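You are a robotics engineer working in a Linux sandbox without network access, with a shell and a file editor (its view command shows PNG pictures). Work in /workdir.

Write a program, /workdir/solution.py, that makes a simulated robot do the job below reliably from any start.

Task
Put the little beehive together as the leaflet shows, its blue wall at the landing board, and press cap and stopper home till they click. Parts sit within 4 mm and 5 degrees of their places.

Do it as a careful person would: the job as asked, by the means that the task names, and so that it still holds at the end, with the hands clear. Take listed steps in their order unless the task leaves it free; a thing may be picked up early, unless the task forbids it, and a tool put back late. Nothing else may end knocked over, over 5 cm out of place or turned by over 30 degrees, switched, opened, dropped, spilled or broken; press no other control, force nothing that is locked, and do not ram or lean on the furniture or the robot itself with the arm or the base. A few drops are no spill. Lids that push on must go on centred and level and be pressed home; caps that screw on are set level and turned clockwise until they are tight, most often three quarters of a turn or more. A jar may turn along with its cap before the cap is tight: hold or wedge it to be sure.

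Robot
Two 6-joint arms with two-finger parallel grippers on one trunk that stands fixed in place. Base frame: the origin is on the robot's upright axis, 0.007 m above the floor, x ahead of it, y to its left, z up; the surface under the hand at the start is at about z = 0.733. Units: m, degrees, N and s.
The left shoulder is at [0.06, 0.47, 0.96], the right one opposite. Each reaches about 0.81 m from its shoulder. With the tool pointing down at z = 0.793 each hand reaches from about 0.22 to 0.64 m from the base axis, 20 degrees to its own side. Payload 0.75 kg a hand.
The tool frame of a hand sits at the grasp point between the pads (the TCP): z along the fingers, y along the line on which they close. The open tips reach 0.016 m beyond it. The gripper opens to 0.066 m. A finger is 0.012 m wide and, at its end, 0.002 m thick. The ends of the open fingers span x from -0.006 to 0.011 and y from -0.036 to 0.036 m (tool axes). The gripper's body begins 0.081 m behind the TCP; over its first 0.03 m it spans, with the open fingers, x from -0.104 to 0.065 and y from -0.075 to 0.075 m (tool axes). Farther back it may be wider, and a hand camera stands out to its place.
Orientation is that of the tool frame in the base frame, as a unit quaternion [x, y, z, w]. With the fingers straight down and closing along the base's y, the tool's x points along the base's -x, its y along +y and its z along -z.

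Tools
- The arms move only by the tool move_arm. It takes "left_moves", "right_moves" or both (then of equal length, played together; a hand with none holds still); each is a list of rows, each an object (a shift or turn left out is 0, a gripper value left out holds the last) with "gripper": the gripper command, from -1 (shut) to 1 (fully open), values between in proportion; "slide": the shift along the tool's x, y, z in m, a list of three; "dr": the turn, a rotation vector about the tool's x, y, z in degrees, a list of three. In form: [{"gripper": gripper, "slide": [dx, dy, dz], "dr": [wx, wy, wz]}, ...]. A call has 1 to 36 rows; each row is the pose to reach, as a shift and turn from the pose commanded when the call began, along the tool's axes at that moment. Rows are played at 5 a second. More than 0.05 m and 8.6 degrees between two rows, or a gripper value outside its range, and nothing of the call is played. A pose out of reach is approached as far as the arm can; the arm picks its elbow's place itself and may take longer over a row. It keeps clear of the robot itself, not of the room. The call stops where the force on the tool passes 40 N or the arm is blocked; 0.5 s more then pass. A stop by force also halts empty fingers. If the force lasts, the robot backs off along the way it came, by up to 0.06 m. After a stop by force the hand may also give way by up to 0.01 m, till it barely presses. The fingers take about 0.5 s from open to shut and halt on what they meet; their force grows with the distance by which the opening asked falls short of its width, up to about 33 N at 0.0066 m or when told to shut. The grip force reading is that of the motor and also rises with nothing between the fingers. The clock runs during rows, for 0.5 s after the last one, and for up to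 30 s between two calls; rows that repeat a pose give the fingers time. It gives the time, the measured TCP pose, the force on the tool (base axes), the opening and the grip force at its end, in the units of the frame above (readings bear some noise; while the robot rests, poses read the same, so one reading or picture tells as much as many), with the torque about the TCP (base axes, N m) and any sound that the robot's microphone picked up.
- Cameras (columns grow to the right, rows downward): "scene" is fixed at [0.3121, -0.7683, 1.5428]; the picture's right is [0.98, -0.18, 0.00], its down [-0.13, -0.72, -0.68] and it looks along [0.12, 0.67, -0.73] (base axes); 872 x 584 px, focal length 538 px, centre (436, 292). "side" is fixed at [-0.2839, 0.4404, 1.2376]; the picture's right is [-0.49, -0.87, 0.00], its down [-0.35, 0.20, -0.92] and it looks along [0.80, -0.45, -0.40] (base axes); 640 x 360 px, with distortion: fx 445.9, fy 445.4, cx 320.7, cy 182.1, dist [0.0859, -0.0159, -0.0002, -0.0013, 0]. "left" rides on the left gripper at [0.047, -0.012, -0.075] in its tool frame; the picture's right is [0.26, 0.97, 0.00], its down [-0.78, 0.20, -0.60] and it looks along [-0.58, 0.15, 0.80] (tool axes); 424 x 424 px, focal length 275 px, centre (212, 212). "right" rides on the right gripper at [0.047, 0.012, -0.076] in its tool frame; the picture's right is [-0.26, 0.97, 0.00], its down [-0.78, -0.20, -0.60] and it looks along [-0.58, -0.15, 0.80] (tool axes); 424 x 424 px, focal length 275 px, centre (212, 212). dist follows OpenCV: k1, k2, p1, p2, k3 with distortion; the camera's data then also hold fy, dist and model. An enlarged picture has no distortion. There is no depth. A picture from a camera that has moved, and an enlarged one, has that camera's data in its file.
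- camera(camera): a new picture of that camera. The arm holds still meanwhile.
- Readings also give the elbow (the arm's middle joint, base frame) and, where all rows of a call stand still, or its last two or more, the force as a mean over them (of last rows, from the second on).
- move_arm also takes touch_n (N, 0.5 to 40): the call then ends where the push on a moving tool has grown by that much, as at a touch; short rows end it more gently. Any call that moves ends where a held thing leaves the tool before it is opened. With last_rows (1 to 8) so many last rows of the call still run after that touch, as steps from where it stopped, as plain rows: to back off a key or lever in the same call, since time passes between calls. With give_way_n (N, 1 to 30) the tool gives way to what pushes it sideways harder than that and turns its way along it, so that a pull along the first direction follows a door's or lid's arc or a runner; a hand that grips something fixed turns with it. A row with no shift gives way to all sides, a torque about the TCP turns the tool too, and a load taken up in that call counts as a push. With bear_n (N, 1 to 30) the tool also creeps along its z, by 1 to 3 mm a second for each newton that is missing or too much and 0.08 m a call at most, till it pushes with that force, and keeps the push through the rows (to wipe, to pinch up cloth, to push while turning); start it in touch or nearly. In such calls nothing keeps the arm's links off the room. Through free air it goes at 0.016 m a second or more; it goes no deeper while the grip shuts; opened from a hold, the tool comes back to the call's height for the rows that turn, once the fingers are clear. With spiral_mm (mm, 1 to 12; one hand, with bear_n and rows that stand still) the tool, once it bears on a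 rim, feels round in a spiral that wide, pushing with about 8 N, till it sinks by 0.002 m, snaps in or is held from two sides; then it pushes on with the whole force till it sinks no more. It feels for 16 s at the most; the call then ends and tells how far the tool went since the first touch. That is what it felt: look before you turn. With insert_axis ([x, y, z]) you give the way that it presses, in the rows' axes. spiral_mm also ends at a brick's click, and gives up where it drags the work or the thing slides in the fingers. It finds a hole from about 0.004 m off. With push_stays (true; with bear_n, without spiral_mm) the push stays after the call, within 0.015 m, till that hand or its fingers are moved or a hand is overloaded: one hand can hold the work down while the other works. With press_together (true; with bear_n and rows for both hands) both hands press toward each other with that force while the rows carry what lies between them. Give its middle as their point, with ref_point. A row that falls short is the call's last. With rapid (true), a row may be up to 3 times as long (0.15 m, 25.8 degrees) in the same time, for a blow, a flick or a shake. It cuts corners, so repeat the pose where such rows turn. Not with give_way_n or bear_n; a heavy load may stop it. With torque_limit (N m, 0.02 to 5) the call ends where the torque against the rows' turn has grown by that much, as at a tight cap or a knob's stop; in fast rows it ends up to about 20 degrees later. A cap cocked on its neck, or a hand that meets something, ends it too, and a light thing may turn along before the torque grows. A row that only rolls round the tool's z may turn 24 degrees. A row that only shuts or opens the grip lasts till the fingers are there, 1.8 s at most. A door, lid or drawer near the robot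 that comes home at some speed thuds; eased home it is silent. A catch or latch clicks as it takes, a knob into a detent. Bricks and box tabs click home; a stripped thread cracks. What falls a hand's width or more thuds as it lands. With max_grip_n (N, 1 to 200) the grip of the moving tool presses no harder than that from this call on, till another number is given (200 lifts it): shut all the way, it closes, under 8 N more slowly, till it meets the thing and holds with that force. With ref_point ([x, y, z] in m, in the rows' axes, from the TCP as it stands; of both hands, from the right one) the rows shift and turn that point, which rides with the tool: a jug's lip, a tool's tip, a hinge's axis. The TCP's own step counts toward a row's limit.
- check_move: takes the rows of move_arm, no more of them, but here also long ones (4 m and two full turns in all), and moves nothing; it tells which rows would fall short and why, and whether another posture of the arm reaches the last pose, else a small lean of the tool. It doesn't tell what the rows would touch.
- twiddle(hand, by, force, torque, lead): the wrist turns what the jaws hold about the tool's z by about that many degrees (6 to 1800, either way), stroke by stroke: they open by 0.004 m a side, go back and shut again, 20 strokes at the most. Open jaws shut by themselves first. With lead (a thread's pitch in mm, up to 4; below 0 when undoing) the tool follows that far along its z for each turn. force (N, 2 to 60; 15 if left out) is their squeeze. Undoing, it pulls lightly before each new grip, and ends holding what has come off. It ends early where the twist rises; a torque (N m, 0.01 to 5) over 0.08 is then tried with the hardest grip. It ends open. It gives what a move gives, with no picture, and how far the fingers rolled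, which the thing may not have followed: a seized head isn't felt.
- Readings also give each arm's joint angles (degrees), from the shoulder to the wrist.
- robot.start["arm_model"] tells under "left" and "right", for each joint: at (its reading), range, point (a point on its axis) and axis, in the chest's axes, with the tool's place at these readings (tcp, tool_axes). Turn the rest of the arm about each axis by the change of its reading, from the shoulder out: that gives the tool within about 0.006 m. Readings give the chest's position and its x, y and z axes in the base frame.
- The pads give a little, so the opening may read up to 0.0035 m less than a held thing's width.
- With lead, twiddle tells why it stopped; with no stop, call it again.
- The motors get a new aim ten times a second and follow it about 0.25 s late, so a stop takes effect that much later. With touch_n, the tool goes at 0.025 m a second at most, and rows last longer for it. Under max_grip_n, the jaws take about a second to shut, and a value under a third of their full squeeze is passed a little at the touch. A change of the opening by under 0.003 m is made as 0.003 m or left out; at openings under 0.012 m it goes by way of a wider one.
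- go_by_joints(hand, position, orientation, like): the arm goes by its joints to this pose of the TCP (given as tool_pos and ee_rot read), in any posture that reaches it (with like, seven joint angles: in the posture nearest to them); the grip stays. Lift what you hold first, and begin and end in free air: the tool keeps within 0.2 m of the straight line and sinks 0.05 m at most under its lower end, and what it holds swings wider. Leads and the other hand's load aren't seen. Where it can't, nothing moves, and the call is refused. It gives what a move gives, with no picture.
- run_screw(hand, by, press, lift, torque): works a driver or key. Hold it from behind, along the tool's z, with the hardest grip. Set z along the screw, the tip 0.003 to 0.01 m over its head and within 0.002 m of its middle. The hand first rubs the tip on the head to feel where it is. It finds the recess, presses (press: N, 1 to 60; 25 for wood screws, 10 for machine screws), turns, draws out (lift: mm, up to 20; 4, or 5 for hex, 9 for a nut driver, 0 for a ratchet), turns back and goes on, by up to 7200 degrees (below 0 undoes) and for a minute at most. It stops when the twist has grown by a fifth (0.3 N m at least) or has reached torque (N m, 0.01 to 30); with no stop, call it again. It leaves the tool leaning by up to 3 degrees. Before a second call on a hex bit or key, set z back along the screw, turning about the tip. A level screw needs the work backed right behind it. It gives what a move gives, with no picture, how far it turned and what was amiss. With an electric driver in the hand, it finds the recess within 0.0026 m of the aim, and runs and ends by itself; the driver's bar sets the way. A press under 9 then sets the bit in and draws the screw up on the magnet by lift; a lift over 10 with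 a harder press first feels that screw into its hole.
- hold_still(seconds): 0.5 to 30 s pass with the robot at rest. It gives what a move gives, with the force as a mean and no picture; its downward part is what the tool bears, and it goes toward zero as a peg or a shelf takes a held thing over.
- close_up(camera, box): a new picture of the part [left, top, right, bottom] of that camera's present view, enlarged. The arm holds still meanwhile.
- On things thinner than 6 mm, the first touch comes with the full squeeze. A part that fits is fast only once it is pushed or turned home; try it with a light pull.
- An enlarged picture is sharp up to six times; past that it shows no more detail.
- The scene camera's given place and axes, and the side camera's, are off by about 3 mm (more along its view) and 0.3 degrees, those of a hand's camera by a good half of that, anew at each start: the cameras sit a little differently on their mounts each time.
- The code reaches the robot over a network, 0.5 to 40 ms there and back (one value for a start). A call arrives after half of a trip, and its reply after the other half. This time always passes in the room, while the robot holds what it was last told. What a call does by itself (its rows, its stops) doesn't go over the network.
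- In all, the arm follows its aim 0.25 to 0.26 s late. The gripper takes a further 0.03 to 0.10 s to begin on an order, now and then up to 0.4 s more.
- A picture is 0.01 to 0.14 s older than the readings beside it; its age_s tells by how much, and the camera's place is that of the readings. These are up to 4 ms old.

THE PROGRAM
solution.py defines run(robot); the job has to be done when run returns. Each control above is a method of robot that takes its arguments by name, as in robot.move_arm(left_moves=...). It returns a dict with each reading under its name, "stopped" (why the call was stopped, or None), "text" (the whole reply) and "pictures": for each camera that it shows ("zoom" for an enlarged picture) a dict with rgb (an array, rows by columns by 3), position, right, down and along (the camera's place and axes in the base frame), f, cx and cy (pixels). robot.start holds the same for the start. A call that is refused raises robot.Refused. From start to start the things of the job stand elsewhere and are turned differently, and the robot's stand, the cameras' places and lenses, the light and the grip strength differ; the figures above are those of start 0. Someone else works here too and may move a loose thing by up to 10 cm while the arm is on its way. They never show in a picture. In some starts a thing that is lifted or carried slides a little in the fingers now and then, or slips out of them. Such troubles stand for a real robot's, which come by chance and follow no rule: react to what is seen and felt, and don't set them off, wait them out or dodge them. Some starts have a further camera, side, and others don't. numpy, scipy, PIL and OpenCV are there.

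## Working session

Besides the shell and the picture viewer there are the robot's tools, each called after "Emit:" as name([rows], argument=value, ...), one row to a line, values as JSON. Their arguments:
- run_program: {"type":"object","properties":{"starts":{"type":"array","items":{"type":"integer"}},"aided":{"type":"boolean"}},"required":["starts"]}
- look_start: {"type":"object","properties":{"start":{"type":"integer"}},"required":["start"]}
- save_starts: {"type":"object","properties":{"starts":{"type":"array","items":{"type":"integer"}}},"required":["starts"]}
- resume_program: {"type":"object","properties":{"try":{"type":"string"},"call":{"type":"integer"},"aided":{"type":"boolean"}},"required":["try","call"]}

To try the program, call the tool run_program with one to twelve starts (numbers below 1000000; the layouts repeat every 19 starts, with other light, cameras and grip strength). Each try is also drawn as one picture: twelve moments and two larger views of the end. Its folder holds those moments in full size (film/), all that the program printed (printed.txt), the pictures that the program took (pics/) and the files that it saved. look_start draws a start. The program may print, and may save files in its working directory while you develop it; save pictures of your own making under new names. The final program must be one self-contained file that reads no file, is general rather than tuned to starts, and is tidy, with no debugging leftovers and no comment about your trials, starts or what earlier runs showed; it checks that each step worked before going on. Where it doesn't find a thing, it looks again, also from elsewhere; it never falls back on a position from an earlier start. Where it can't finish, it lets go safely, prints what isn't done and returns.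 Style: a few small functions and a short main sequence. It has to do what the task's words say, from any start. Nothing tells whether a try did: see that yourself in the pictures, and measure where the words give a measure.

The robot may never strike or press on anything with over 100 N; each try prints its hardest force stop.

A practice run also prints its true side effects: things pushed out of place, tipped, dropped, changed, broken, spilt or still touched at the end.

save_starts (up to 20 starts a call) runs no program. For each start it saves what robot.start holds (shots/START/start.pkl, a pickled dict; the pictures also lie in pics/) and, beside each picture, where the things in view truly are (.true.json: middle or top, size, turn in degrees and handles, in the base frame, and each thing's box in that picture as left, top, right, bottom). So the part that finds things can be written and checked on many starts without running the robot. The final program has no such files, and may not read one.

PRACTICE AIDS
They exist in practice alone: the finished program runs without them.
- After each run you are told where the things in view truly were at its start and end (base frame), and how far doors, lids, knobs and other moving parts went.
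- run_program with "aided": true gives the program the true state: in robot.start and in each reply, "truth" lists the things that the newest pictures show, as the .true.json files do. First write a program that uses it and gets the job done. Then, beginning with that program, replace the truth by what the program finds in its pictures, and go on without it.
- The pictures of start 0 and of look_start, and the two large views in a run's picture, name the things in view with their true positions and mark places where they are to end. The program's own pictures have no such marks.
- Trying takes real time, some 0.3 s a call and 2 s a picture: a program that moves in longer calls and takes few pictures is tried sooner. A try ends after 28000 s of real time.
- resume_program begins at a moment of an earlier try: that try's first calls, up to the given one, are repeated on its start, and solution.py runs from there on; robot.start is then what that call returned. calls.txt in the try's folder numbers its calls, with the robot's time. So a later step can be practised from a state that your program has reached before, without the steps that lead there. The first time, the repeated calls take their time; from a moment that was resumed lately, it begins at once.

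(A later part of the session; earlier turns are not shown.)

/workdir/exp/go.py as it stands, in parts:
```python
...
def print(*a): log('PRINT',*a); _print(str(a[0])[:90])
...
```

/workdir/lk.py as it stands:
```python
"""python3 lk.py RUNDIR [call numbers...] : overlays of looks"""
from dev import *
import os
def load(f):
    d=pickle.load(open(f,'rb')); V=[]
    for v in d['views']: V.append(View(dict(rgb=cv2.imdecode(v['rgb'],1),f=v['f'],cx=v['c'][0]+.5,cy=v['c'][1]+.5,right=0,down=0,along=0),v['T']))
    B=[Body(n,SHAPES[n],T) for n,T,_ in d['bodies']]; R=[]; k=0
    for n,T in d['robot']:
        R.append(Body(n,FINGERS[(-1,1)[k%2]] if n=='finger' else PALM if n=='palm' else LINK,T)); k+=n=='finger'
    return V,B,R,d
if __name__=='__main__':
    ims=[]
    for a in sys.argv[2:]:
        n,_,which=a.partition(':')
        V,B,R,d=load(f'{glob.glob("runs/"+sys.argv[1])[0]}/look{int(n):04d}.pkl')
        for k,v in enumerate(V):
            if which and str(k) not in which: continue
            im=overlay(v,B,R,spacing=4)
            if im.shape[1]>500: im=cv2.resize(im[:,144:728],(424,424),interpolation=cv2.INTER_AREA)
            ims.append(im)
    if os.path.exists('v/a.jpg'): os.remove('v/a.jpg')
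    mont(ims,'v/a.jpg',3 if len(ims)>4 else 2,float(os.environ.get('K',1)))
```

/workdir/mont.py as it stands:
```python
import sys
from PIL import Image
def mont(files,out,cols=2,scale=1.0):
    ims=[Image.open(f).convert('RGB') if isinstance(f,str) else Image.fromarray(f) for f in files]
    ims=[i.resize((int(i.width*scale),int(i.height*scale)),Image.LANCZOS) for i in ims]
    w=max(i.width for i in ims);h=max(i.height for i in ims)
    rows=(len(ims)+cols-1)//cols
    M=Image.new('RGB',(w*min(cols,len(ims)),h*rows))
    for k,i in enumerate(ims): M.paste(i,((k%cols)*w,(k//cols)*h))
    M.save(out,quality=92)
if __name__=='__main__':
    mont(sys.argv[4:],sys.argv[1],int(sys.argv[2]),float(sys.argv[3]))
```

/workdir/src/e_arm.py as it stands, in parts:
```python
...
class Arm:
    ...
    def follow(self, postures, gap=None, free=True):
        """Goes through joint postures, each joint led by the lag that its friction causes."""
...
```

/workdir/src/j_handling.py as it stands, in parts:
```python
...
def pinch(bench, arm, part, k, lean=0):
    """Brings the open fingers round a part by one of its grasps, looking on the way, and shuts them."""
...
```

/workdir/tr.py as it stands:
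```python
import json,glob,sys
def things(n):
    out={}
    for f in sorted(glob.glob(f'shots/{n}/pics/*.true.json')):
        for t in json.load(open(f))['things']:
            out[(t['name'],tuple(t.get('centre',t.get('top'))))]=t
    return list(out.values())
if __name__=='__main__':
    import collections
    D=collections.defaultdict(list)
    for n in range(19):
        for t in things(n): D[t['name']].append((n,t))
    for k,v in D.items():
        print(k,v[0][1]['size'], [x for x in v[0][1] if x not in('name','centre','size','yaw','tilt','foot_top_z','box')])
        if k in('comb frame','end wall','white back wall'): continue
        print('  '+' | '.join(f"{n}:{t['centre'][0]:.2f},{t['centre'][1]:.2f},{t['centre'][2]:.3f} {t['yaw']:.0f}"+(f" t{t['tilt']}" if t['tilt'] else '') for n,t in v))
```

View /workdir/runs/026_start100/film.png

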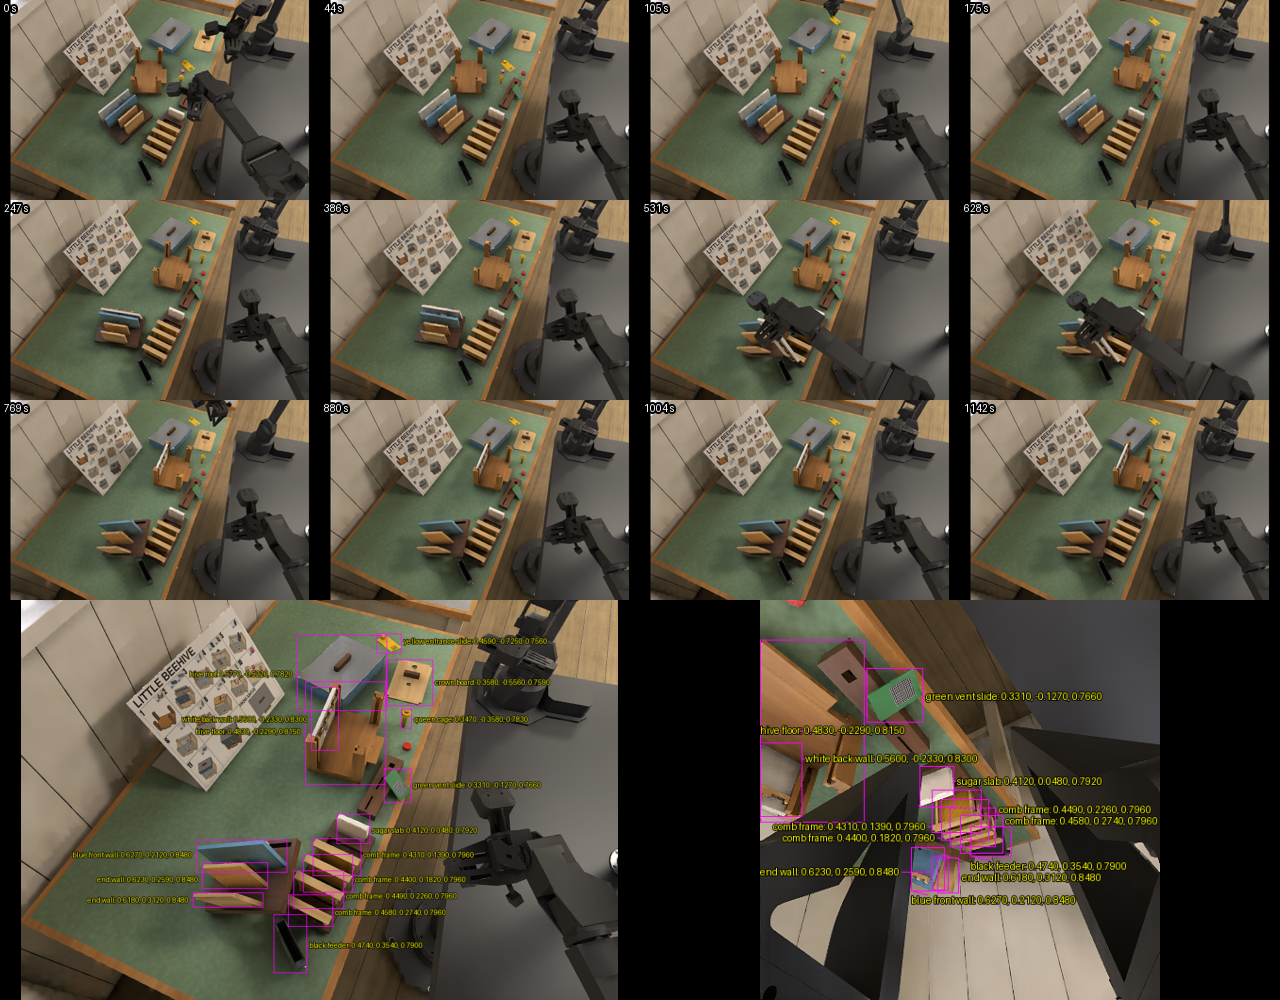

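```bash
cd /workdir && awk '{n=substr($1,2)+0} n>=230&&n<=321' runs/026_start100/log.txt | grep "look\|PINCH\|pulled" | cut -c1-170; python3 lk.py 026_start100 252:3 269:2 278:3 289:23 309:2 318:2 
```

```text
[230 224] look floor 0.49/2234 moved [-0.1  0.  -0.1  0.   0.   0. ] 4 views all 0.48 cpu 0.8
[231 235] PINCH left end wall lean 24 at [40.   2.2 91. ] z [ 0.   0.4 -0.9] y [0.  0.9 0.4] 16.0 q [-36.6  43.6  65.6   4.4  47.   79.7]
[237 240] look end wall 0.50/616 moved [ 0.1  0.1  0.3  0.   0.  -0. ] left [ 0.8 -1.3 -1.  -0.2  0.1 -0. ] 5 views all 0.46 cpu 0.7
[242 242] look end wall 0.48/595 moved [-0.1  0.   0.1  0.   0.   0. ] 4 views all 0.44 cpu 0.5
[247 248]    pulled [ 0.8 -9.3  6. ] gap 13.299999999999999 lead 5.0 short (16+25j)
[252 251] look wall rack 0.41/345 moved [11.3 -3.   0.1  0.   0.   2. ] 4 views all 0.39 cpu 0.8
[255 254] look end wall 0.53/384 moved [ 1.3 -0.1  0.2 -3.9 -7.2 -0.1] 3 views all 0.47 cpu 0.4
[256 259]    pulled [-12.2   0.3   2.4] gap 11.4 lead 27.16723736537971 short (-8+0j)
[261 263] look wall rack 0.26/297 moved [-1.5 -2.7  0.7  0.   0.   0. ] left [ 0.5 -1.4 -0.6 -0.1  0.2 -0.2] 4 views all 0.32 cpu 0.8
[264 265] look end wall 0.48/309 moved [-1.2 -2.7  1.1 -1.4 -0.5  0.2] left [-0.2  0.5  0.5 -0.1 -0.1  0.1] 3 views all 0.37 cpu 0.4
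[265 269]    pulled [-14.2  -0.7   1.5] gap 11.4 lead 25.943793109323796 short (-6+5j)
[270 273] look wall rack 0.42/238 moved [-7.9 -5.9 -1.1  0.   0.  -1.7] 4 views all 0.35 cpu 0.9
[272 275] look end wall 0.45/255 moved [ 0.5  0.2  0.2 -0.2  0.2 -0.2] 2 views all 0.41 cpu 0.3
[273 278]    pulled [11.4 -5.1  4.1] gap 9.5 lead 29.215542815303447 short (4+0j)
[278 282] look wall rack 0.12/229 moved [ 4.3  6.2 -2.4  0.   0.   3.4] 4 views all 0.20 cpu 0.9
[280 285] look end wall 0.28/245 moved [ 1.3  0.  -0.1  0.2  0.8 -1.2] 2 views all 0.24 cpu 0.3
[283 287] look wall rack 0.15/188 moved [-0.2  0.7  0.3  0.   0.   0.2] 3 views all 0.19 cpu 0.7
[289 295] look wall rack 0.28/276 moved [  0.3 -16.4   1.1   0.    0.   -1.3] left [-0.2  0.5 -0.6 -0.1 -0.  -0.2] 4 views all 0.25 cpu 0.8
[289 298] PINCH left white wall lean 24 at [70.   2.2 96. ] z [-0.3  0.4 -0.9] y [ 0.  -0.9 -0.4] 16.0 q [-31.6  50.8  51.9  -6.2  49.8 -46.9]
[294 306] look white wall 0.35/559 moved [-2.   0.6  1.3  8.2  2.2 -1.3] left [-0.1  0.2 -0.8 -0.1  0.1  0.1] 3 views all 0.23 cpu 0.5
[298 308] look white wall 0.42/543 moved [-0.1 -0.3 -0.1  0.1  0.   0. ] 3 views all 0.27 cpu 0.4
[301 313]    pulled [13.5 -8.5 -3.8] gap 9.299999999999999 lead 5.0 short (1-2j)
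[306 316] look wall rack 0.24/454 moved [1.1 7.9 1.1 0.  0.  4.2] left [-0.2 -0.5 -0.1  0.   0.  -0.1] 4 views all 0.21 cpu 1.0
[309 319] look white wall 0.10/576 moved [-1.6 -1.5  2.2 -0.  -3.7 -0.8] 3 views all 0.14 cpu 0.5
[310 321]    pulled [ 15.2 -10.   -2.7] gap 9.2 lead 3.2298822688813615 short (-5-0j)
[315 324] look wall rack 0.25/457 moved [ 2.6 -1.3  0.1  0.   0.   1.8] 4 views all 0.21 cpu 1.1
[318 327] look white wall 0.07/531 moved [ 0.8 -0.3  0.9 -0.6  4.7 -1.8] 3 views all 0.13 cpu 0.5
[321 329] look white wall 0.08/577 moved [-0.1 -3.3  2.2 -3.1 -0.7  1.1] 3 views all 0.12 cpu 0.5Traceback (most recent call last):
  File "/workdir/lk.py", line 15, in <module>
    V,B,R,d=load(f'{glob.glob("runs/"+sys.argv[1])[0]}/look{int(n):04d}.pkl')
            ~~~~^^^^^^^^^^^^^^^^^^^^^^^^^^^^^^^^^^^^^^^^^^^^^^^^^^^^^^^^^^^^^
  File "/workdir/lk.py", line 5, in load
    d=pickle.load(open(f,'rb')); V=[]
                  ~~~~^^^^^^^^
FileNotFoundError: [Errno 2] No such file or directory: 'runs/026_start100/look0269.pkl'
```

View /workdir/v/a.jpg

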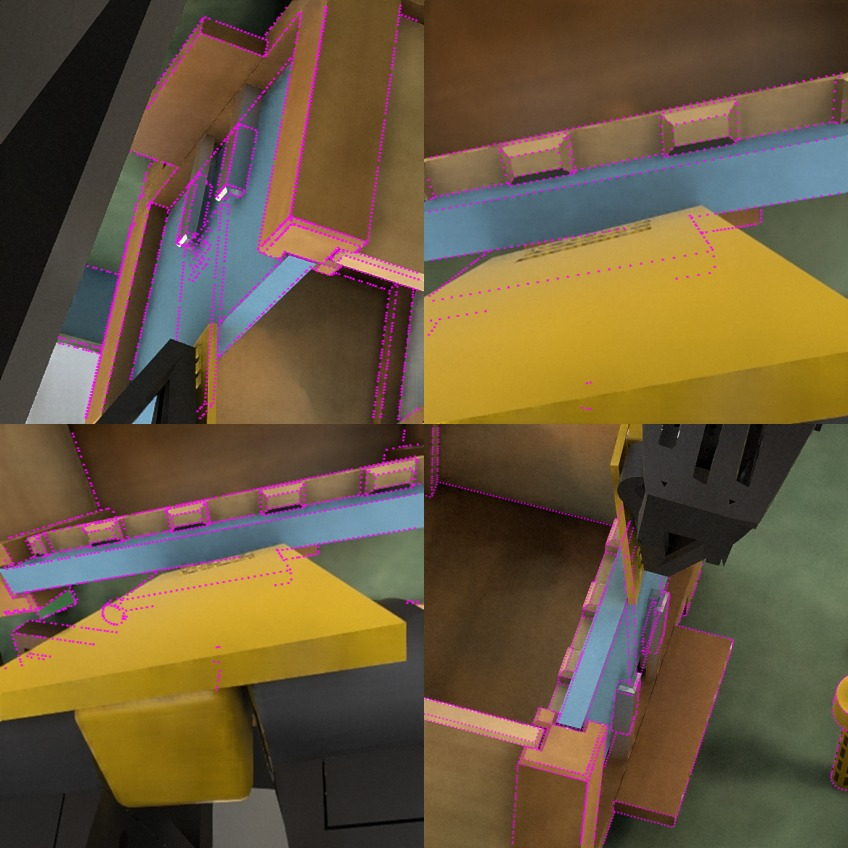

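```bash
cd /workdir && python3 lk.py 026_start100 252:3 270:3 278:3 289:3 318:2 542:2 554:2 582:2 576:2
```

```text
(no output)
```

View /workdir/v/a.jpg

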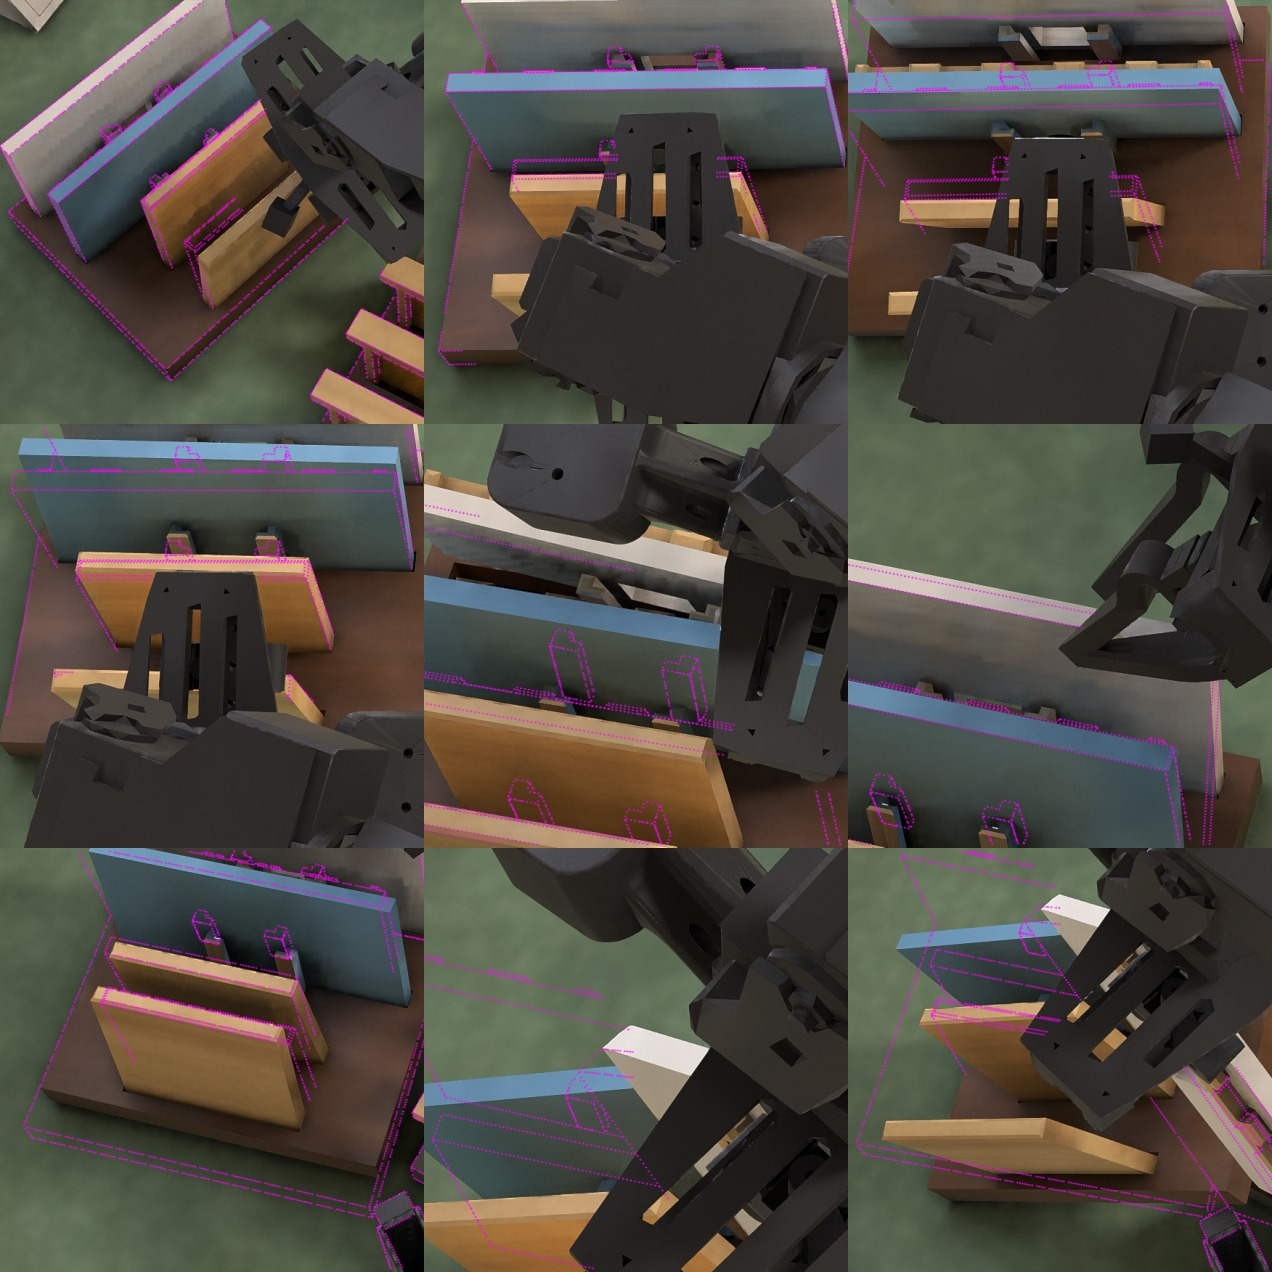

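```bash
cd /workdir && cat src/c_vision.py; cat dev.py | head -30
```

```text
# ---------------------------------------------------------------- pictures

def tones(rgb):
    """Brightness and two hue coordinates, on a logarithmic scale."""
    r, g, b = np.moveaxis(np.log(np.asarray(rgb, np.float32) + 10), -1, 0)
    return np.stack([(r + g + b) / 3, r - g, b - g], -1)


class View:
    """A picture, with the pose of its camera and the robot's limbs as they were at the time."""

    def __init__(self, picture, T=None, limbs=()):
        self.rgb, self.f = np.asarray(picture["rgb"]), picture["f"]
        axes = np.array([picture[k] for k in ("right", "down", "along")]).T
        self.T = pose(picture["position"], Rotation.from_matrix(axes).as_matrix()) if T is None else T
        self.centre = np.array([picture["cx"], picture["cy"]]) - 0.5
        self.size = np.array(self.rgb.shape[1::-1])
        self.tones = tones(cv2.GaussianBlur(self.rgb.astype(np.float32), (0, 0), 0.8))
        self.riders = [(limb.shape, inv(self.T) @ limb.T) for limb in limbs]

    @property
    def limbs(self):
        return [Body("limb", shape, self.T @ T) for shape, T in self.riders]

    def project(self, points):
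        p = (points - self.T[:3, 3]) @ self.T[:3, :3]
        return self.centre + self.f * p[..., :2] / np.maximum(p[..., 2:], 1e-4), p[..., 2]

    def rays(self, pixels):
        """Directions in the base frame, one metre long along the camera's axis."""
        p = (pixels - self.centre) / self.f
        return p @ self.T[:3, :2].T + self.T[:3, 2]

    def shows(self, pixels, border=0):
        return ((pixels >= border) & (pixels <= self.size - 1 - border)).all(-1)

    def sample(self, pixels):
        return cv2.remap(self.tones, pixels.astype(np.float32), None, cv2.INTER_LINEAR, borderMode=cv2.BORDER_REPLICATE)

    def paints(self, pixels):
        """For a grid of pixels, how well each paint fits compared with the best one, from 0 to 1."""
        thinned = self.tones[::6, ::6]
        weight = likeness(thinned, 0) ** 2 + 1e-3
        tone = self.sample(pixels) - [np.average(thinned[..., 0], weights=weight), 0, 0]
        miss = (((tone[..., None, :] - HUES[:, :3]) / HUES[:, 3:]) ** 2).sum(-1)
        return np.exp(-0.5 * (miss - np.minimum(miss.min(-1, keepdims=True), 6))).astype(np.float32)


def trace(view, pixels, bodies):
    """What each pixel should show: depth, index of the body, paint and surface normal."""
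    n = len(pixels)
    depth, owner, paint, normal = np.full(n, 9.0), np.full(n, -1), np.zeros(n, int), np.zeros((n, 3))
    rays = view.rays(pixels)
    lines = unit(rays)
    for index, body in enumerate([*bodies, *view.limbs]):
        away = body.middle - view.T[:3, 3]
        near = np.nonzero(away @ away - (lines @ away) ** 2 < body.shape.radius ** 2)[0]
        if not len(near):
            continue
        eye, local = apply(inv(body.T), view.T[:3, 3]), (rays[near] @ body.T[:3, :3]).T
        for solid in body.shape.solids:
            slope = solid.planes[:, :3] @ local + 1e-12
            t = -(solid.planes[:, :3] @ eye + solid.planes[:, 3])[:, None] / slope
            entries = np.where(slope < 0, t, -9.0)
            entry = entries.max(0)
            hit = (entry < np.where(slope > 0, t, 9.0).min(0)) & (entry > 0.01) & (entry < depth[near])
            if hit.any():
                at = near[hit]
                depth[at], owner[at], paint[at] = entry[hit], index, PAINTS.index(solid.paint)
                normal[at] = solid.planes[entries[:, hit].argmax(0), :3] @ body.T[:3, :3].T
    return depth, owner, paint, normal


def facing_edges(view, body, spacing):
    """Points and tangents on the body's creases and outlines, about so many pixels apart."""
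    e = body.shape.edges
    sight = unit(apply(inv(body.T), view.T[:3, 3]) - e[:, :3])
    a, b = (sight * e[:, 6:9]).sum(1), (sight * e[:, 9:12]).sum(1)
    crease = (np.minimum(a, b) > 0.1) & ((e[:, 6:9] * e[:, 9:12]).sum(1) < 0.8)
    points = apply(body.T, e[:, :3])
    pixels, depth = view.project(points)
    length = e[:, 12] * view.f / np.maximum(depth, 0.02) * np.linalg.norm(np.cross(sight, e[:, 3:6]), axis=1)
    keep = (crease | (a * b < 0)) & (depth > 0.02) & view.shows(pixels, 4) & (body.shape.rank < length / spacing)
    return points[keep], e[keep, 3:6] @ body.T[:3, :3].T


def visible_edges(view, bodies, others, spacing):
    """Edge points that nothing hides: point, pixel, normal, body index and the paint on both sides."""
    found = [facing_edges(view, body, spacing) for body in bodies]
    points, tangents = np.vstack([f[0] for f in found]), np.vstack([f[1] for f in found])
    index = np.repeat(np.arange(len(bodies)), [len(f[0]) for f in found])
    pixels, depth = view.project(points)
    across = unit(view.project(points + 1e-4 * tangents)[0] - pixels) @ np.array([[0, 1], [-1, 0]])
    beside = np.vstack([pixels + k * across for k in (-0.1, 0.1, -2.5, 2.5)])
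    far, owner, paint, normal = [a.reshape(4, len(points), *a.shape[1:])
                                 for a in trace(view, beside, [*bodies, *others])]
    seen = (far[:2].max(0) > depth - 0.7 * MM) & (owner[:2] == index).any(0)
    differ = ((paint[2] != paint[3]) | ((normal[2] * normal[3]).sum(1) < 0.9)
              | (np.abs(far[0] - far[1]) > 8 * MM))
    keep = seen & differ & (paint != PAINTS.index("robot")).all(0) & (owner[2:] == index).any(0)
    return points[keep], pixels[keep], across[keep], index[keep], paint[2:, keep], (owner[2:] == index)[:, keep]


def likeness(tone, paint):
    """How well colours agree with a paint, from 0 to 1."""
    return np.exp(-0.5 * (((tone[..., 1:] - HUES[paint, 1:3]) / HUES[paint, 4:]) ** 2).sum(-1))


def edge_peaks(view, pixels, across, paint, own, reach, count=5):
    """The likeliest edges along each normal, as offsets in pixels and weights."""
    steps = np.arange(-reach - 3, reach + 4)
    line = pixels[:, None] + steps[:, None] * across[:, None]
    along = across[:, None, ::-1] * [1, -1]
    profile = sum(view.sample(line + k * along) for k in (-3, -1.5, 0, 1.5, 3)) / 5
    slope = np.linalg.norm((profile[:, 2:] - profile[:, :-2]) * np.float32([1, 1.5, 1]), axis=2)
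    before, here, after = slope[:, 1:-3], slope[:, 2:-2], slope[:, 3:-1]
    weight = here ** 2 / (here ** 2 + 0.05 ** 2) * (0.6 + 0.4 * here / (here + 0.2))
    weight *= (here >= before) & (here > after)
    for side, tone in enumerate((profile[:, :-6], profile[:, 6:])):
        least = np.where(own[side], 0.05, 0.4)[:, None]
        weight *= least + (1 - least) * np.sqrt(likeness(tone, paint[side][:, None]))
    place = steps[3:-3] + np.clip(0.5 * (after - before) / (np.abs(2 * here - before - after) + 1e-6), -0.5, 0.5)
    best = np.argsort(-weight, axis=1)[:, :count]
    return np.take_along_axis(place, best, 1), np.take_along_axis(weight, best, 1)


# ---------------------------------------------------------------- fitting solids to pictures

def spread(mm, degrees, frame=None):
    """Independent shifts and turns along the axes of a frame, as the columns of a matrix."""
    sizes = np.r_[np.broadcast_to(mm, 3) * MM, np.broadcast_to(degrees, 3) * DEG]
    return (np.kron(np.eye(2), np.eye(3) if frame is None else frame[:3, :3]) * sizes)[:, sizes > 0]


class Play:
    """How far a group of bodies and views may together lie from where they are thought to be."""

    def __init__(self, members, basis, pivot=None):
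        self.members, self.basis = members, basis
        self.pivot = members[0].T[:3, 3].copy() if pivot is None else pivot
        self.amount, self.doubt = np.zeros(basis.shape[1]), basis @ basis.T

    def set(self, amount):
        M = motion(self.basis @ amount, self.pivot) @ inv(motion(self.basis @ self.amount, self.pivot))
        self.amount = amount
        for member in self.members:
            member.T = M @ member.T


def edge_evidence(view, bodies, plays, others, limit, spacing):
    """For each visible edge point: how the plays move it, the edges found near it and its blur."""
    points, pixels, across, index, paint, own = visible_edges(view, bodies, others, spacing)
    scale = view.f / view.project(points)[1]
    lean = ((pixels - view.centre) * across).sum(1) / view.f
    gain = (across @ view.T[:3, :2].T - np.outer(lean, view.T[:3, 2])) * scale[:, None]
    columns = []
    for play in plays:
        sign = np.array([b in play.members for b in bodies], float)[index] - (view in play.members)
        columns.append(np.c_[gain, np.cross(points - play.pivot, gain)] @ play.basis * sign[:, None])
    J = np.hstack(columns)
    if not len(J):
        return J, np.zeros((0, 5)), np.zeros((0, 5)), scale, scale, index
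    reach = int(np.clip(2.5 * np.percentile(np.linalg.norm(J, axis=1), 85), 4, limit))
    place, weight = edge_peaks(view, pixels, across, paint, own, reach)
    return J, place, weight, np.hypot(0.6, 0.25 * MM * scale), np.full(len(J), reach), index


def best_amounts(J, place, weight, blur, reach, current, draws):
    """Searches the plays' amounts that lay the edge points on found edges."""
    n, trust = J.shape[1], min(0.3, 60 / len(J))
    J, place, weight = J.astype(np.float32), place.astype(np.float32), weight.astype(np.float32)

    def pull(steps, width):
        miss = ((steps.astype(np.float32) @ J.T)[:, None] - place.T) / width.astype(np.float32)
        return weight.T * np.exp(-0.5 * np.minimum(miss * miss, 40))

    def merit(steps, width):
        return trust * np.log(0.1 + pull(steps, width).max(1)).sum(1) - 0.5 * ((current + steps) ** 2).sum(1)

    steps = np.zeros((1, n))
    if draws:
        size = min(1.0, np.median(reach / (np.linalg.norm(J, axis=1) + 1e-6)) / 2)
        trials = np.random.default_rng(0).normal(size=(draws, n)) * size
        steps = np.vstack([steps, trials[np.argsort(-merit(trials, np.maximum(blur, reach / 7)))[:draws // 16]]])
    for part in (5, 7, 10, 14, 20, 30, 60, 60):
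        width = np.maximum(blur, reach / part)
        share = pull(steps, width)
        share /= (share.sum(1, keepdims=True) + 0.1) * np.float32(width ** 2 / trust)
        stiffness = (J.T * share.sum(1)[:, None]) @ J + np.eye(n)
        steps = np.linalg.solve(stiffness, ((share * place.T).sum(1) @ J - current)[..., None])[..., 0]
    k = np.argmax(merit(steps, 1.5 * blur))
    return current + steps[k], inv(stiffness[k]), pull(steps[k:k + 1], 1.5 * blur)[0].max(0)


def fit(views, bodies, plays, others=(), limits=(36, 12, 5), spacing=7):
    """Moves the plays till the bodies' edges lie on those in the views.

    Gives, for each body, the share of its edge points that the pictures bear out, and their number.
    """
    support = {body: (0.0, 0) for body in bodies}
    for limit in limits:
        found = [edge_evidence(view, bodies, plays, others, limit, spacing) for view in views]
        *evidence, index = [np.concatenate(column) for column in zip(*found)]
        if len(index) < 8:
            break
        current = np.concatenate([play.amount for play in plays])
        amounts, doubt, borne = best_amounts(*evidence, current, 6 * limit if limit > 8 else 0)
        for play in plays:
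            n = len(play.amount)
            play.set(amounts[:n])
            play.doubt = play.basis @ doubt[:n, :n] @ play.basis.T
            amounts, doubt = amounts[n:], doubt[n:, n:]
        support = {b: (borne[index == k].sum() / max((index == k).sum(), 1), (index == k).sum())
                   for k, b in enumerate(bodies)}
    return support
import glob,json,pickle,time,sys
for _f in sorted(glob.glob('/workdir/src/*.py')): exec(compile(open(_f).read(),_f,'exec'))
from PIL import Image
from mont import mont
from tr import things
np.set_printoptions(precision=2,suppress=True,linewidth=200)
def loadpic(f):
    f=f.replace('.png','');p=json.load(open(f+'.json'));p['rgb']=np.array(Image.open(f+'.png').convert('RGB'));return p
def overlay(view,bodies,others=(),k=1,spacing=3):
    im=cv2.resize(view.rgb,None,fx=k,fy=k,interpolation=cv2.INTER_CUBIC)
    px=visible_edges(view,bodies,others,spacing)[1]
    for p in (px+0.5)*k-0.5: cv2.circle(im,(int(p[0]*16),int(p[1]*16)),8,(255,0,255),-1,cv2.LINE_AA,4)
    return im
def rectify(view,T,axes,level,ur,vr,s=8,grid=5,gain=1.0):
    """plane picture: axes like 'xy' (u right, v up), third coordinate = level (mm)"""
    i,j=['xyz'.index(a) for a in axes];k=3-i-j
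    u=np.arange(ur[0],ur[1],1/s);v=np.arange(vr[1],vr[0],-1/s)
    P=np.zeros((len(v),len(u),3));P[...,i]=u[None];P[...,j]=v[:,None];P[...,k]=level
    px=view.project(apply(T,P*MM))[0].astype(np.float32)
    im=cv2.remap(view.rgb,px,None,cv2.INTER_CUBIC); im=np.clip(im*gain,0,255).astype(np.uint8)
    for a in range(int(np.ceil(ur[0]/grid))*grid,int(ur[1]),grid):
        x=int(round((a-ur[0])*s))
        for b in range(int(np.ceil(vr[0]/grid))*grid,int(vr[1]),grid):
            y=int(round((vr[1]-b)*s)); cv2.drawMarker(im,(x,y),(0,255,255),cv2.MARKER_CROSS,5 if a%(2*grid)==0 and b%(2*grid)==0 else 2)
            if b%(2*grid)==0: cv2.putText(im,str(b),(0,y+4),0,0.4,(255,255,255),1)
        if a%(2*grid)==0: cv2.putText(im,str(a),(x-9,10),0,0.4,(255,255,255),1)
    return im
def truepose(t,shape):
    T=pose(t['centre'])@turn('z',t['yaw'])@pose(-shape.middle); return T
NAMES={'hive floor':'floor','blue front wall':'blue wall','white back wall':'white wall','end wall':'end wall','yellow entrance slide':'yellow slide','green vent slide':'green slide','comb frame':'frame','black feeder':'feeder','sugar slab':'slab','crown board':'crown board','queen cage':'cage','hive roof':'roof'}
```

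```bash
cd /workdir && awk '{n=substr($1,2)+0} n>=533&&n<=566' runs/026_start100/log.txt | grep -v "joints allow" | cut -c1-170; python3 - <<'E'
import pickle,numpy as np
np.set_printoptions(precision=1,suppress=True,linewidth=200)
f=open('/workdir/runs/026_start100/follow.pkl','rb')
while 1:
    try:d=pickle.load(f)
    except EOFError: break
    if 533<d['n']<566 or 243<d['n']<290: print(d['n'],d['side'],d['F'],d['aim'][:3,3]*1e3)
E
python3 lk.py 026_start100 551 560:23
```

```text
[533 613] look white wall 0.20/404 moved [-0.7 -0.1  0.1 -0.2 -0.3 -0.2] 3 views all 0.26 cpu 0.4
[533 613] PINCH left white wall lean 5 at [35.   0.4 95. ] z [-0.7  0.1 -0.7] y [0.  1.  0.1] 10.0 q [-46.5  64.1  36.9  50.1  68.2 126.8]
[538 618] look white wall 0.15/698 moved [ 0.5 -1.2  2.  -2.1  0.1  0.1] left [ 0.2 -0.6  0.1 -0.   0.  -0.1] 4 views all 0.21 cpu 0.5
[542 621] look white wall 0.17/697 moved [ 0.   0.   0.1 -0.1 -0.4  0.2] 3 views all 0.18 cpu 0.4
[542 621] settle left 0 calls miss 0.92 [-3.4 -5.2 -2.  -0.5 -0.2 -0.8]
[545 623] settle left 2 calls miss 1.74 [-2.2 -0.4  1.3  0.2  0.2 -0.3]
[546 624] SEIZE left gap 11.2
[551 631] look white wall 0.34/717 moved [  1.9 -21.6  -0.2 -11.   -0.5  -3.8] 4 views all 0.22 cpu 0.5
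[554 633] look wall rack 0.07/348 moved [ -9.6 -11.3  -0.3   0.    0.   -0.3] 3 views all 0.27 cpu 0.4
[554 633] PRINT the wall rack is not where it was
[554 633] RECOVER
[560 638] look white wall 0.33/786 moved [ 4.2 -3.5 -3.8 -2.6 -3.  -0.7] 4 views all 0.19 cpu 0.5
[561 643] PRINT stopped in row 5 (left hand): the force on the tool passed its limit at 40 N (the readings are from after the stop); the commanded pose is now the measure
[561 643] RECOVER
244 left [-4.1  3.1 -0.2] [567.2 115.2 861.7]
245 left [-3.7  2.7  0.6] [567.5 115.4 861.7]
247 left [ 0.8 -9.3  6. ] [574.2 153.2 861.9]
248 left [-8.5  4.4  4.7] [556.9 123.7 860.6]
256 left [-12.2   0.3   2.4] [606.2 230.9 859. ]
257 left [-13.7   4.6   4. ] [597.1 210.6 859.3]
265 left [-14.2  -0.7   1.5] [619.4 288.4 858.9]
266 left [-4.3  1.8  4.6] [610.5 267.4 858.5]
273 left [11.4 -5.1  4.1] [606.  302.4 859. ]
274 left [-6.1 -0.5  1.1] [604.7 287.4 854.8]
285 left [ 1.4 -0.2 -4.9] [603.5 299.4 887.8]
534 left [-9.  10.7  1.1] [582.4 112.1 878.5]
539 left [-0.2 -0.8  1.3] [599.6 104.2 867. ]
543 left [-10.8  10.4   1.8] [613.3 106.7 854.9]
544 left [-1.8  1.4  1.8] [609.6 107.7 848.1]
545 left [ 4.2 -4.3  2. ] [611.3 109.  850.5]
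547 left [ 13.2 -13.1 -18.6] [611.3 105.2 924.5]
556 left [-6.8  6.8 -9.7] [604.7 112.3 887.9]
563 left [-5.1  7.3 -8.4] [584.3 114.1 881.9]
```

View /workdir/v/a.jpg

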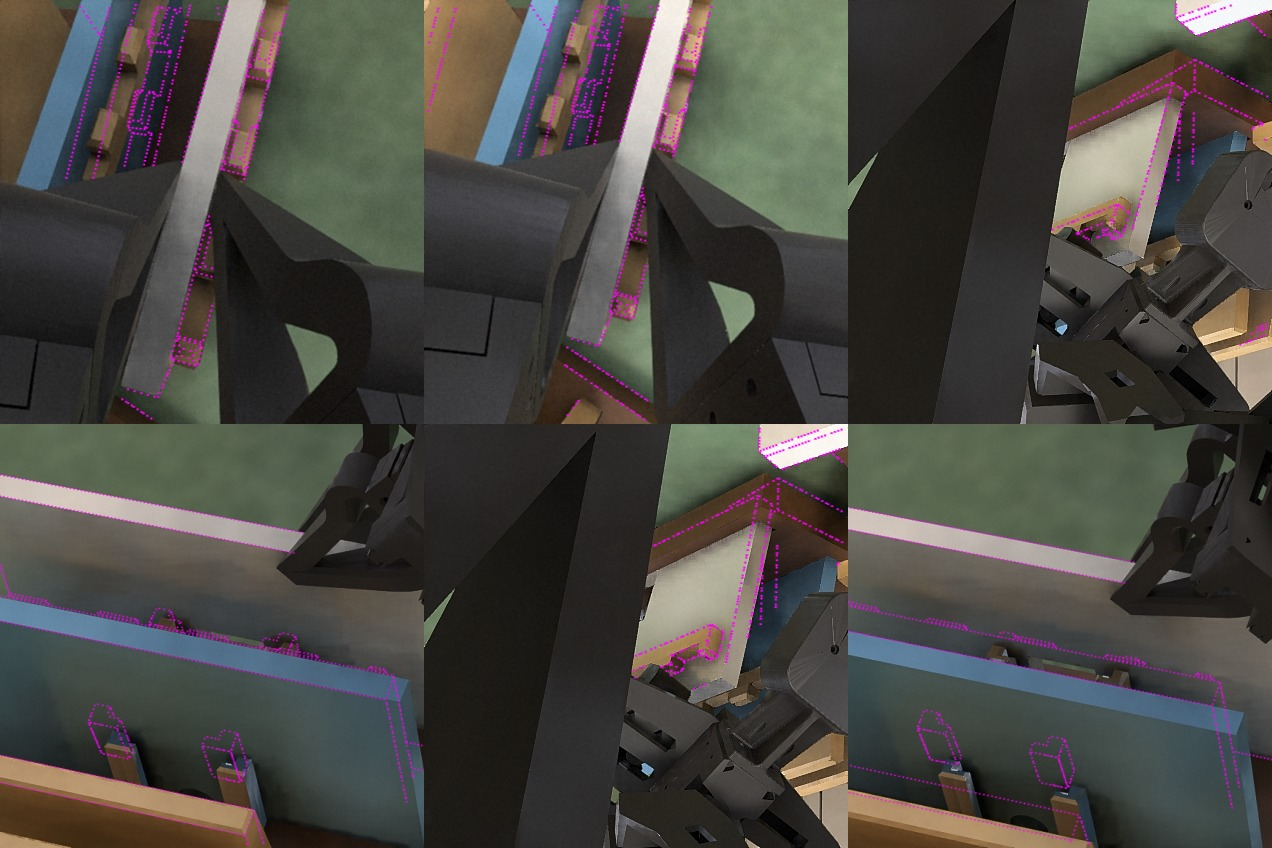

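```bash
cd /workdir
cat lb.py sb.py tr.py; cat t5.py; cat src/d_kinematics.py; ls shots
```

```text
"""offline bench of a layout"""
from dev import *
from mock import Mock
LAY=pickle.load(open('/workdir/v/lay.pkl','rb'))
def bench_of(n):
    r=Mock(n,globals()); bench=Bench(r); B=truebodies(things(n),True); bench.bodies=B
    bench.table.T=shift(z=bench.named('floor')[0].T[2,3]/MM)
    for k,T in LAY[n].items(): B.append(Body(k,SHAPES[k],T))
    for b in B:
        if 'wall' in b.name and b.name!='wall rack': b.base=bench.named('wall rack')[0]
        if b.name in('frame','slab','feeder') and b.T[2,3]>bench.table.T[2,3]+0.003 and bench.named('frame rack'): b.base=bench.named('frame rack')[0]
    return bench
"""offline bench from the offline survey"""
from tm import *
from rp import Replay
def bench_sv(n):
    r=Replay(n); m=Mock(n,globals()); m.start=r.start; m.st={k:v for k,v in m.start.items() if k!='pictures'}
    m.aim={h:pose(m.st[h+'_tool_pos'],Rotation.from_quat(m.st[h+'_ee_rot']).as_matrix()) for h in('left','right')}
    bench=Bench(m); B,bench.mat,bench.table.T,L,E=pickle.load(open(f'/workdir/v/sv{n}.pkl','rb'))
    r.goto(bench,0); bench.lens=View(r.pic); bench.lens.T=L
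    bench.bodies=[Body(k,SHAPES[k],T) for k,T,_ in B]
    for b,(_,_,k) in zip(bench.bodies,B): b.base=None if k is None else bench.bodies[k]
    for a,e in zip(bench.arms,E): a.errors=e
    for b in bench.bodies: bench.mat|=footprint(b.shape,[b.T])
    return bench
def tmap(bench,n,extra=()):
    im=topmap(bench,n,extra); x,y=np.mgrid[0.95:0.1:-1/S,0.65:-0.95:-1/S]; off=(bench.mat_room()<0)[cells(np.dstack([x,y]))]
    im[off]=im[off]//2; return im
if __name__=='__main__':
    os.remove('v/a.jpg'); mont([tmap(bench_sv(int(n)),n) for n in sys.argv[1:]],'v/a.jpg',3,1)
import json,glob,sys
def things(n):
    out={}
    for f in sorted(glob.glob(f'shots/{n}/pics/*.true.json')):
        for t in json.load(open(f))['things']:
            out[(t['name'],tuple(t.get('centre',t.get('top'))))]=t
    return list(out.values())
if __name__=='__main__':
    import collections
    D=collections.defaultdict(list)
    for n in range(19):
        for t in things(n): D[t['name']].append((n,t))
    for k,v in D.items():
        print(k,v[0][1]['size'], [x for x in v[0][1] if x not in('name','centre','size','yaw','tilt','foot_top_z','box')])
        if k in('comb frame','end wall','white back wall'): continue
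        print('  '+' | '.join(f"{n}:{t['centre'][0]:.2f},{t['centre'][1]:.2f},{t['centre'][2]:.3f} {t['yaw']:.0f}"+(f" t{t['tilt']}" if t['tilt'] else '') for n,t in v))
"""offline drag planning with teleports"""
from sb import *
import dev,re
G=dev.__dict__; O=[]
G['log']=lambda *a:O.append(' '.join(map(str,a[1:])))
def drag_(bench,ground,grip,poses):
    M=poses[-1]@inv(ground.T); O[-1]+=f' {grip[0].side}'
    for b in bench.group(ground): b.T=M@b.T
def fetch_(bench,part,place):
    on=onward_costs(bench,part,place,0); c={a:pick_costs(bench,a,part)[0]+on[a] for a in bench.arms}; a=min(c,key=lambda a:c[a].min()); k=c[a].argmin(); g=grasps_of(part.name)
    O or O.append(''); O[-1]+=f' [{part.name[:4]} {c[a][k]:.0f}]'; part.T=place.poses()[place_costs(bench,a,part,place,g.T[k:k+1],g.width[k:k+1])[1][0]]
def loc_(b,p,P): O.append('draw %s %s'%(p.name,(P[0]-p.T)[:2,3]*1e3)); p.T=P[0]
G.update(locate=loc_,touch_top=lambda *a:0,park=lambda *a:0,drag=drag_,fetch=fetch_,put_down=lambda *a:0)
np.set_printoptions(precision=0)
for n in map(int,sys.argv[1:]):
    bench=bench_sv(n); fl=bench.named('floor')[0]; O.clear(); t=time.time(); o=[]
    for place in LEAFLET: place.part=None
    for place in LEAFLET:
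        place.base=fl
        c=[b for b in bench.named(place.name) if b.base is not fl]
        if not c: continue
        part=max(c,key=lambda b:b.T[0,3])
        try: bring_hive(bench); bring_part(bench,part)
        except Trouble as e: O.append(str(e))
        if place is LEAFLET[0]: Image.fromarray(tmap(bench,n)).save(f'v/m{n:02d}.png')
        pk=min(pick_costs(bench,a,part)[0].min() for a in bench.arms)
        on=onward_costs(bench,part,place,0); pl=min(c.min() for c in on.values())
        if pk>4 or pl>4: o.append(f"{place.name[:5]} {pk:.0f}>{pl:.0f}")
        part.T=place.poses()[0]; part.base=fl; place.part=part
    print(n,'%.0fs'%(time.time()-t),'d %.2f'%min(np.linalg.norm((fl.T[:3,3]-a.shoulder)[:2]) for a in bench.arms),' | '.join(o),*['\n    '+re.sub(r"cost \S+ merit | from \S+|\['.*'\]|\[\]|\.(?=[ \]])",'',' '.join(x.split())) for x in O])
# ---------------------------------------------------------------- kinematics

UPPER_ARM, FOREARM, HAND_LENGTH, CRANK = 0.3059, 0.3, 0.1998, 11.31 * DEG
LIMITS = np.array([[-175, -104, 11.31, -175, -105, -175], [175, 70, 178, 175, 126, 175]]) * DEG
STIFFNESS = np.array([150, 265, 230, 45, 50, 15])  # N m per radian


def about(axis, angles):
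    """A stack of rotations about one axis."""
    i, j = {"y": (2, 0), "z": (0, 1)}[axis]
    R = np.broadcast_to(np.eye(3), np.shape(angles) + (3, 3)).copy()
    R[..., i, i] = R[..., j, j] = np.cos(angles)
    R[..., j, i] = np.sin(angles)
    R[..., i, j] = -R[..., j, i]
    return R


def forward(shoulder, q):
    """Tool poses, elbows and wrists for a stack of joint angles."""
    q = np.moveaxis(np.asarray(q), -1, 0)
    waist = about("z", q[0])
    elbow = shoulder + UPPER_ARM * (waist @ about("y", q[1] + CRANK))[..., 2]
    forearm = waist @ about("y", q[1] + q[2])
    wrist = elbow + FOREARM * forearm[..., 2]
    T = np.broadcast_to(np.eye(4), q.shape[1:] + (4, 4)).copy()
    T[..., :3, :3] = forearm @ about("z", q[3]) @ about("y", q[4]) @ about("z", q[5])
    T[..., :3, 3] = wrist + HAND_LENGTH * T[..., :3, 2]
    return T, elbow, wrist


def backward(shoulder, T):
    """Joint angles, elbow up, for a stack of tool poses; an elbow at its limit means out of reach."""
    w = T[..., :3, 3] - HAND_LENGTH * T[..., :3, 2] - shoulder
    span = (w * w).sum(-1)
    bend = np.arccos(np.clip((span - UPPER_ARM ** 2 - FOREARM ** 2) / (2 * UPPER_ARM * FOREARM), -1, 1))
    q0 = np.arctan2(w[..., 1], w[..., 0])
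    q1 = (np.arctan2(np.hypot(w[..., 0], w[..., 1]), w[..., 2]) - CRANK
          - np.arctan2(FOREARM * np.sin(bend), UPPER_ARM + FOREARM * np.cos(bend)))
    R = np.swapaxes(about("z", q0) @ about("y", q1 + bend + CRANK), -1, -2) @ T[..., :3, :3]
    return np.stack([q0, q1, bend + CRANK, np.arctan2(R[..., 1, 2], R[..., 0, 2]),
                     np.arccos(np.clip(R[..., 2, 2], -1, 1)), np.arctan2(R[..., 2, 1], -R[..., 2, 0])], -1)


def jacobian(shoulder, q):
    T = forward(shoulder, np.vstack([q, q + 1e-5 * np.eye(6)]))[0]
    return np.array([offset(T[0], moved) for moved in T[1:]]).T / 1e-5


def strain(q):
    """How awkward postures are; infinite for those that the arm cannot or should not take."""
    d = q / DEG
    allowed = (((q > LIMITS[0] + 3 * DEG) & (q < LIMITS[1] - 3 * DEG)).all(-1) & (d[..., 2] > 29)
               & (d[..., 2] < 162) & (d[..., 4] > 15) & (np.abs(d[..., 3]) < 135) & (np.abs(d[..., 0]) < 110))
    cost = ((np.maximum(55 - d[..., 2], 0) / 20) ** 2 + (np.maximum(35 - d[..., 4], 0) / 15) ** 2
            + (np.maximum(d[..., 1] - 60, 0) / 6) ** 2 + (np.maximum(d[..., 4] - 112, 0) / 8) ** 2
            + (np.maximum(np.abs(d[..., 5]) - 155, 0) / 12) ** 2 + (d[..., 3] / 200) ** 2 + (d[..., 5] / 400) ** 2)
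    return np.where(allowed, cost, np.inf)


# ---------------------------------------------------------------- the robot's own shape (millimetres)

def finger_tip(sign, half_gap, paint):
    sections = ((16.5, (-1.9, 8.0), (0, 1.3)), (-27.5, (-17.6, 16.8), (4.3, 21.1)))
    return Solid([(x, sign * (half_gap + y), z) for z, xs, ys in sections for x in xs for y in ys], paint)


def finger_root(sign, half_gap):
    sections = ((-27, (-18, 17), (4, 21.5)), (-45, (-24, 28), (5, 25)), (-72, (-20, 22), (5, 25)))
    return Solid([(x, sign * (half_gap + y), z) for z, xs, ys in sections for x in xs for y in ys], "robot")


OPEN_FINGERS = Shape([part for s in (-1, 1) for part in (finger_tip(s, 33, "black"), finger_root(s, 33))])
FINGERS = {s: Shape([finger_tip(s, 0, "robot"), finger_root(s, 0)]) for s in (-1, 1)}
PALM = Shape([box(18, 76, (-100, -73), "robot"), box((-38, 22), 40, (-225, -100), "robot"),
              box((18, 65), 22, (-95, -70), "robot"), box((-114, -38), 25, (-135, -90), "robot")])
LINK = Shape([box(30, 30, (-30, 330), "robot")])
PINCH = np.array([3.0, 0.0, 15.0])
FINGER_BALLS = np.array([(x, y, z, r) for z, r, y, xs in (
    (15, 1.5, 0.9, (-0.5, 6.5)), (10, 2, 2.4, (-2, 7)), (4, 3, 4.1, (-3.5, 2, 7.5)), (-3, 4, 6, (-5, 1.5, 8)),
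    (-11, 6, 8.2, (-6, 1, 8)), (-21, 8, 11, (-8, 8)), (-33, 11, 13.5, (-10, 10)), (-47, 13, 15, (-14, 0, 16)),
    (-64, 14, 15, (-9, 9))) for x in xs])
PALM_BALLS = np.array([(0, y, -87, 24) for y in range(-63, 64, 21)] + [
    (32, 0, -86, 22), (52, -11, -82, 18), (52, 11, -82, 18), (-10, 0, -120, 42), (-8, 0, -160, 48), (0, 0, -200, 52),
    (-55, 0, -118, 24), (-82, -8, -114, 27), (-82, 8, -114, 27), (-97, -8, -108, 26), (-97, 8, -108, 26)])


def hand_balls(gap):
    """Balls (x, y, z, radius) that cover the hand, in the tool frame, for one finger gap or for each of many."""
    finger = FINGER_BALLS + np.multiply.outer(gap, [[0, 0.5, 0, 0]])
    palm = np.broadcast_to(PALM_BALLS, np.shape(gap) + PALM_BALLS.shape)
    return np.concatenate([finger, finger * [1, -1, 1, 1], palm], -2) * MM


def placed(T, balls):
    """Balls carried to each of a stack of poses."""
    centres = balls[..., :3] @ np.swapaxes(T[..., :3, :3], -1, -2) + T[..., None, :3, 3]
    return np.concatenate([centres, np.broadcast_to(balls[..., 3:], centres.shape[:-1] + (1,))], -1)


def arm_balls(shoulder, q, hand):
    """Balls that cover the whole arm, for a stack of postures."""
    T, elbow, wrist = forward(shoulder, q)
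    share = np.linspace(0, 0.85, 6)[:, None]
    links = np.concatenate([elbow[:, None] + share * (end - elbow)[:, None] for end in (wrist, shoulder)], 1)
    return np.concatenate([placed(T, hand), np.concatenate([links, np.full_like(links[..., :1], 0.045)], -1)], 1)


def room(balls, bodies, enough=0.05):
    """For each set of balls, the least distance to the bodies."""
    flat = balls.reshape(-1, 4)
    least = np.full(len(flat), enough)
    for body in bodies:
        shape = body.shape
        local = (flat[:, :3] - body.T[:3, 3]) @ body.T[:3, :3]
        near = np.nonzero((np.abs(local - shape.middle) - (shape.high - shape.middle)).max(1) < flat[:, 3] + enough)[0]
        local, radius, best = local[near], flat[near, 3], least[near]
        for middle, half in shape.blocks if len(near) else ():
            d = np.abs(local - middle) - half
            best = np.minimum(best, np.linalg.norm(np.maximum(d, 0), axis=1) + np.minimum(d.max(1), 0) - radius)
        least[near] = best
    return least.reshape(balls.shape[:-1]).min(-1)


def room_between(a, b):
    """The least distance between sets of balls."""
    p, q = a[..., :3], b[..., :3]
    square = (p * p).sum(-1)[..., :, None] + (q * q).sum(-1)[..., None, :] - 2 * p @ np.swapaxes(q, -1, -2)
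    return (np.sqrt(np.abs(square)) - a[..., :, None, 3] - b[..., None, :, 3]).min((-1, -2))
0
1
10
11
12
13
14
15
16
17
18
19
2
20
21
22
23
24
25
26
27
28
29
3
30
31
32
33
34
35
36
37
4
5
6
7
8
9
```

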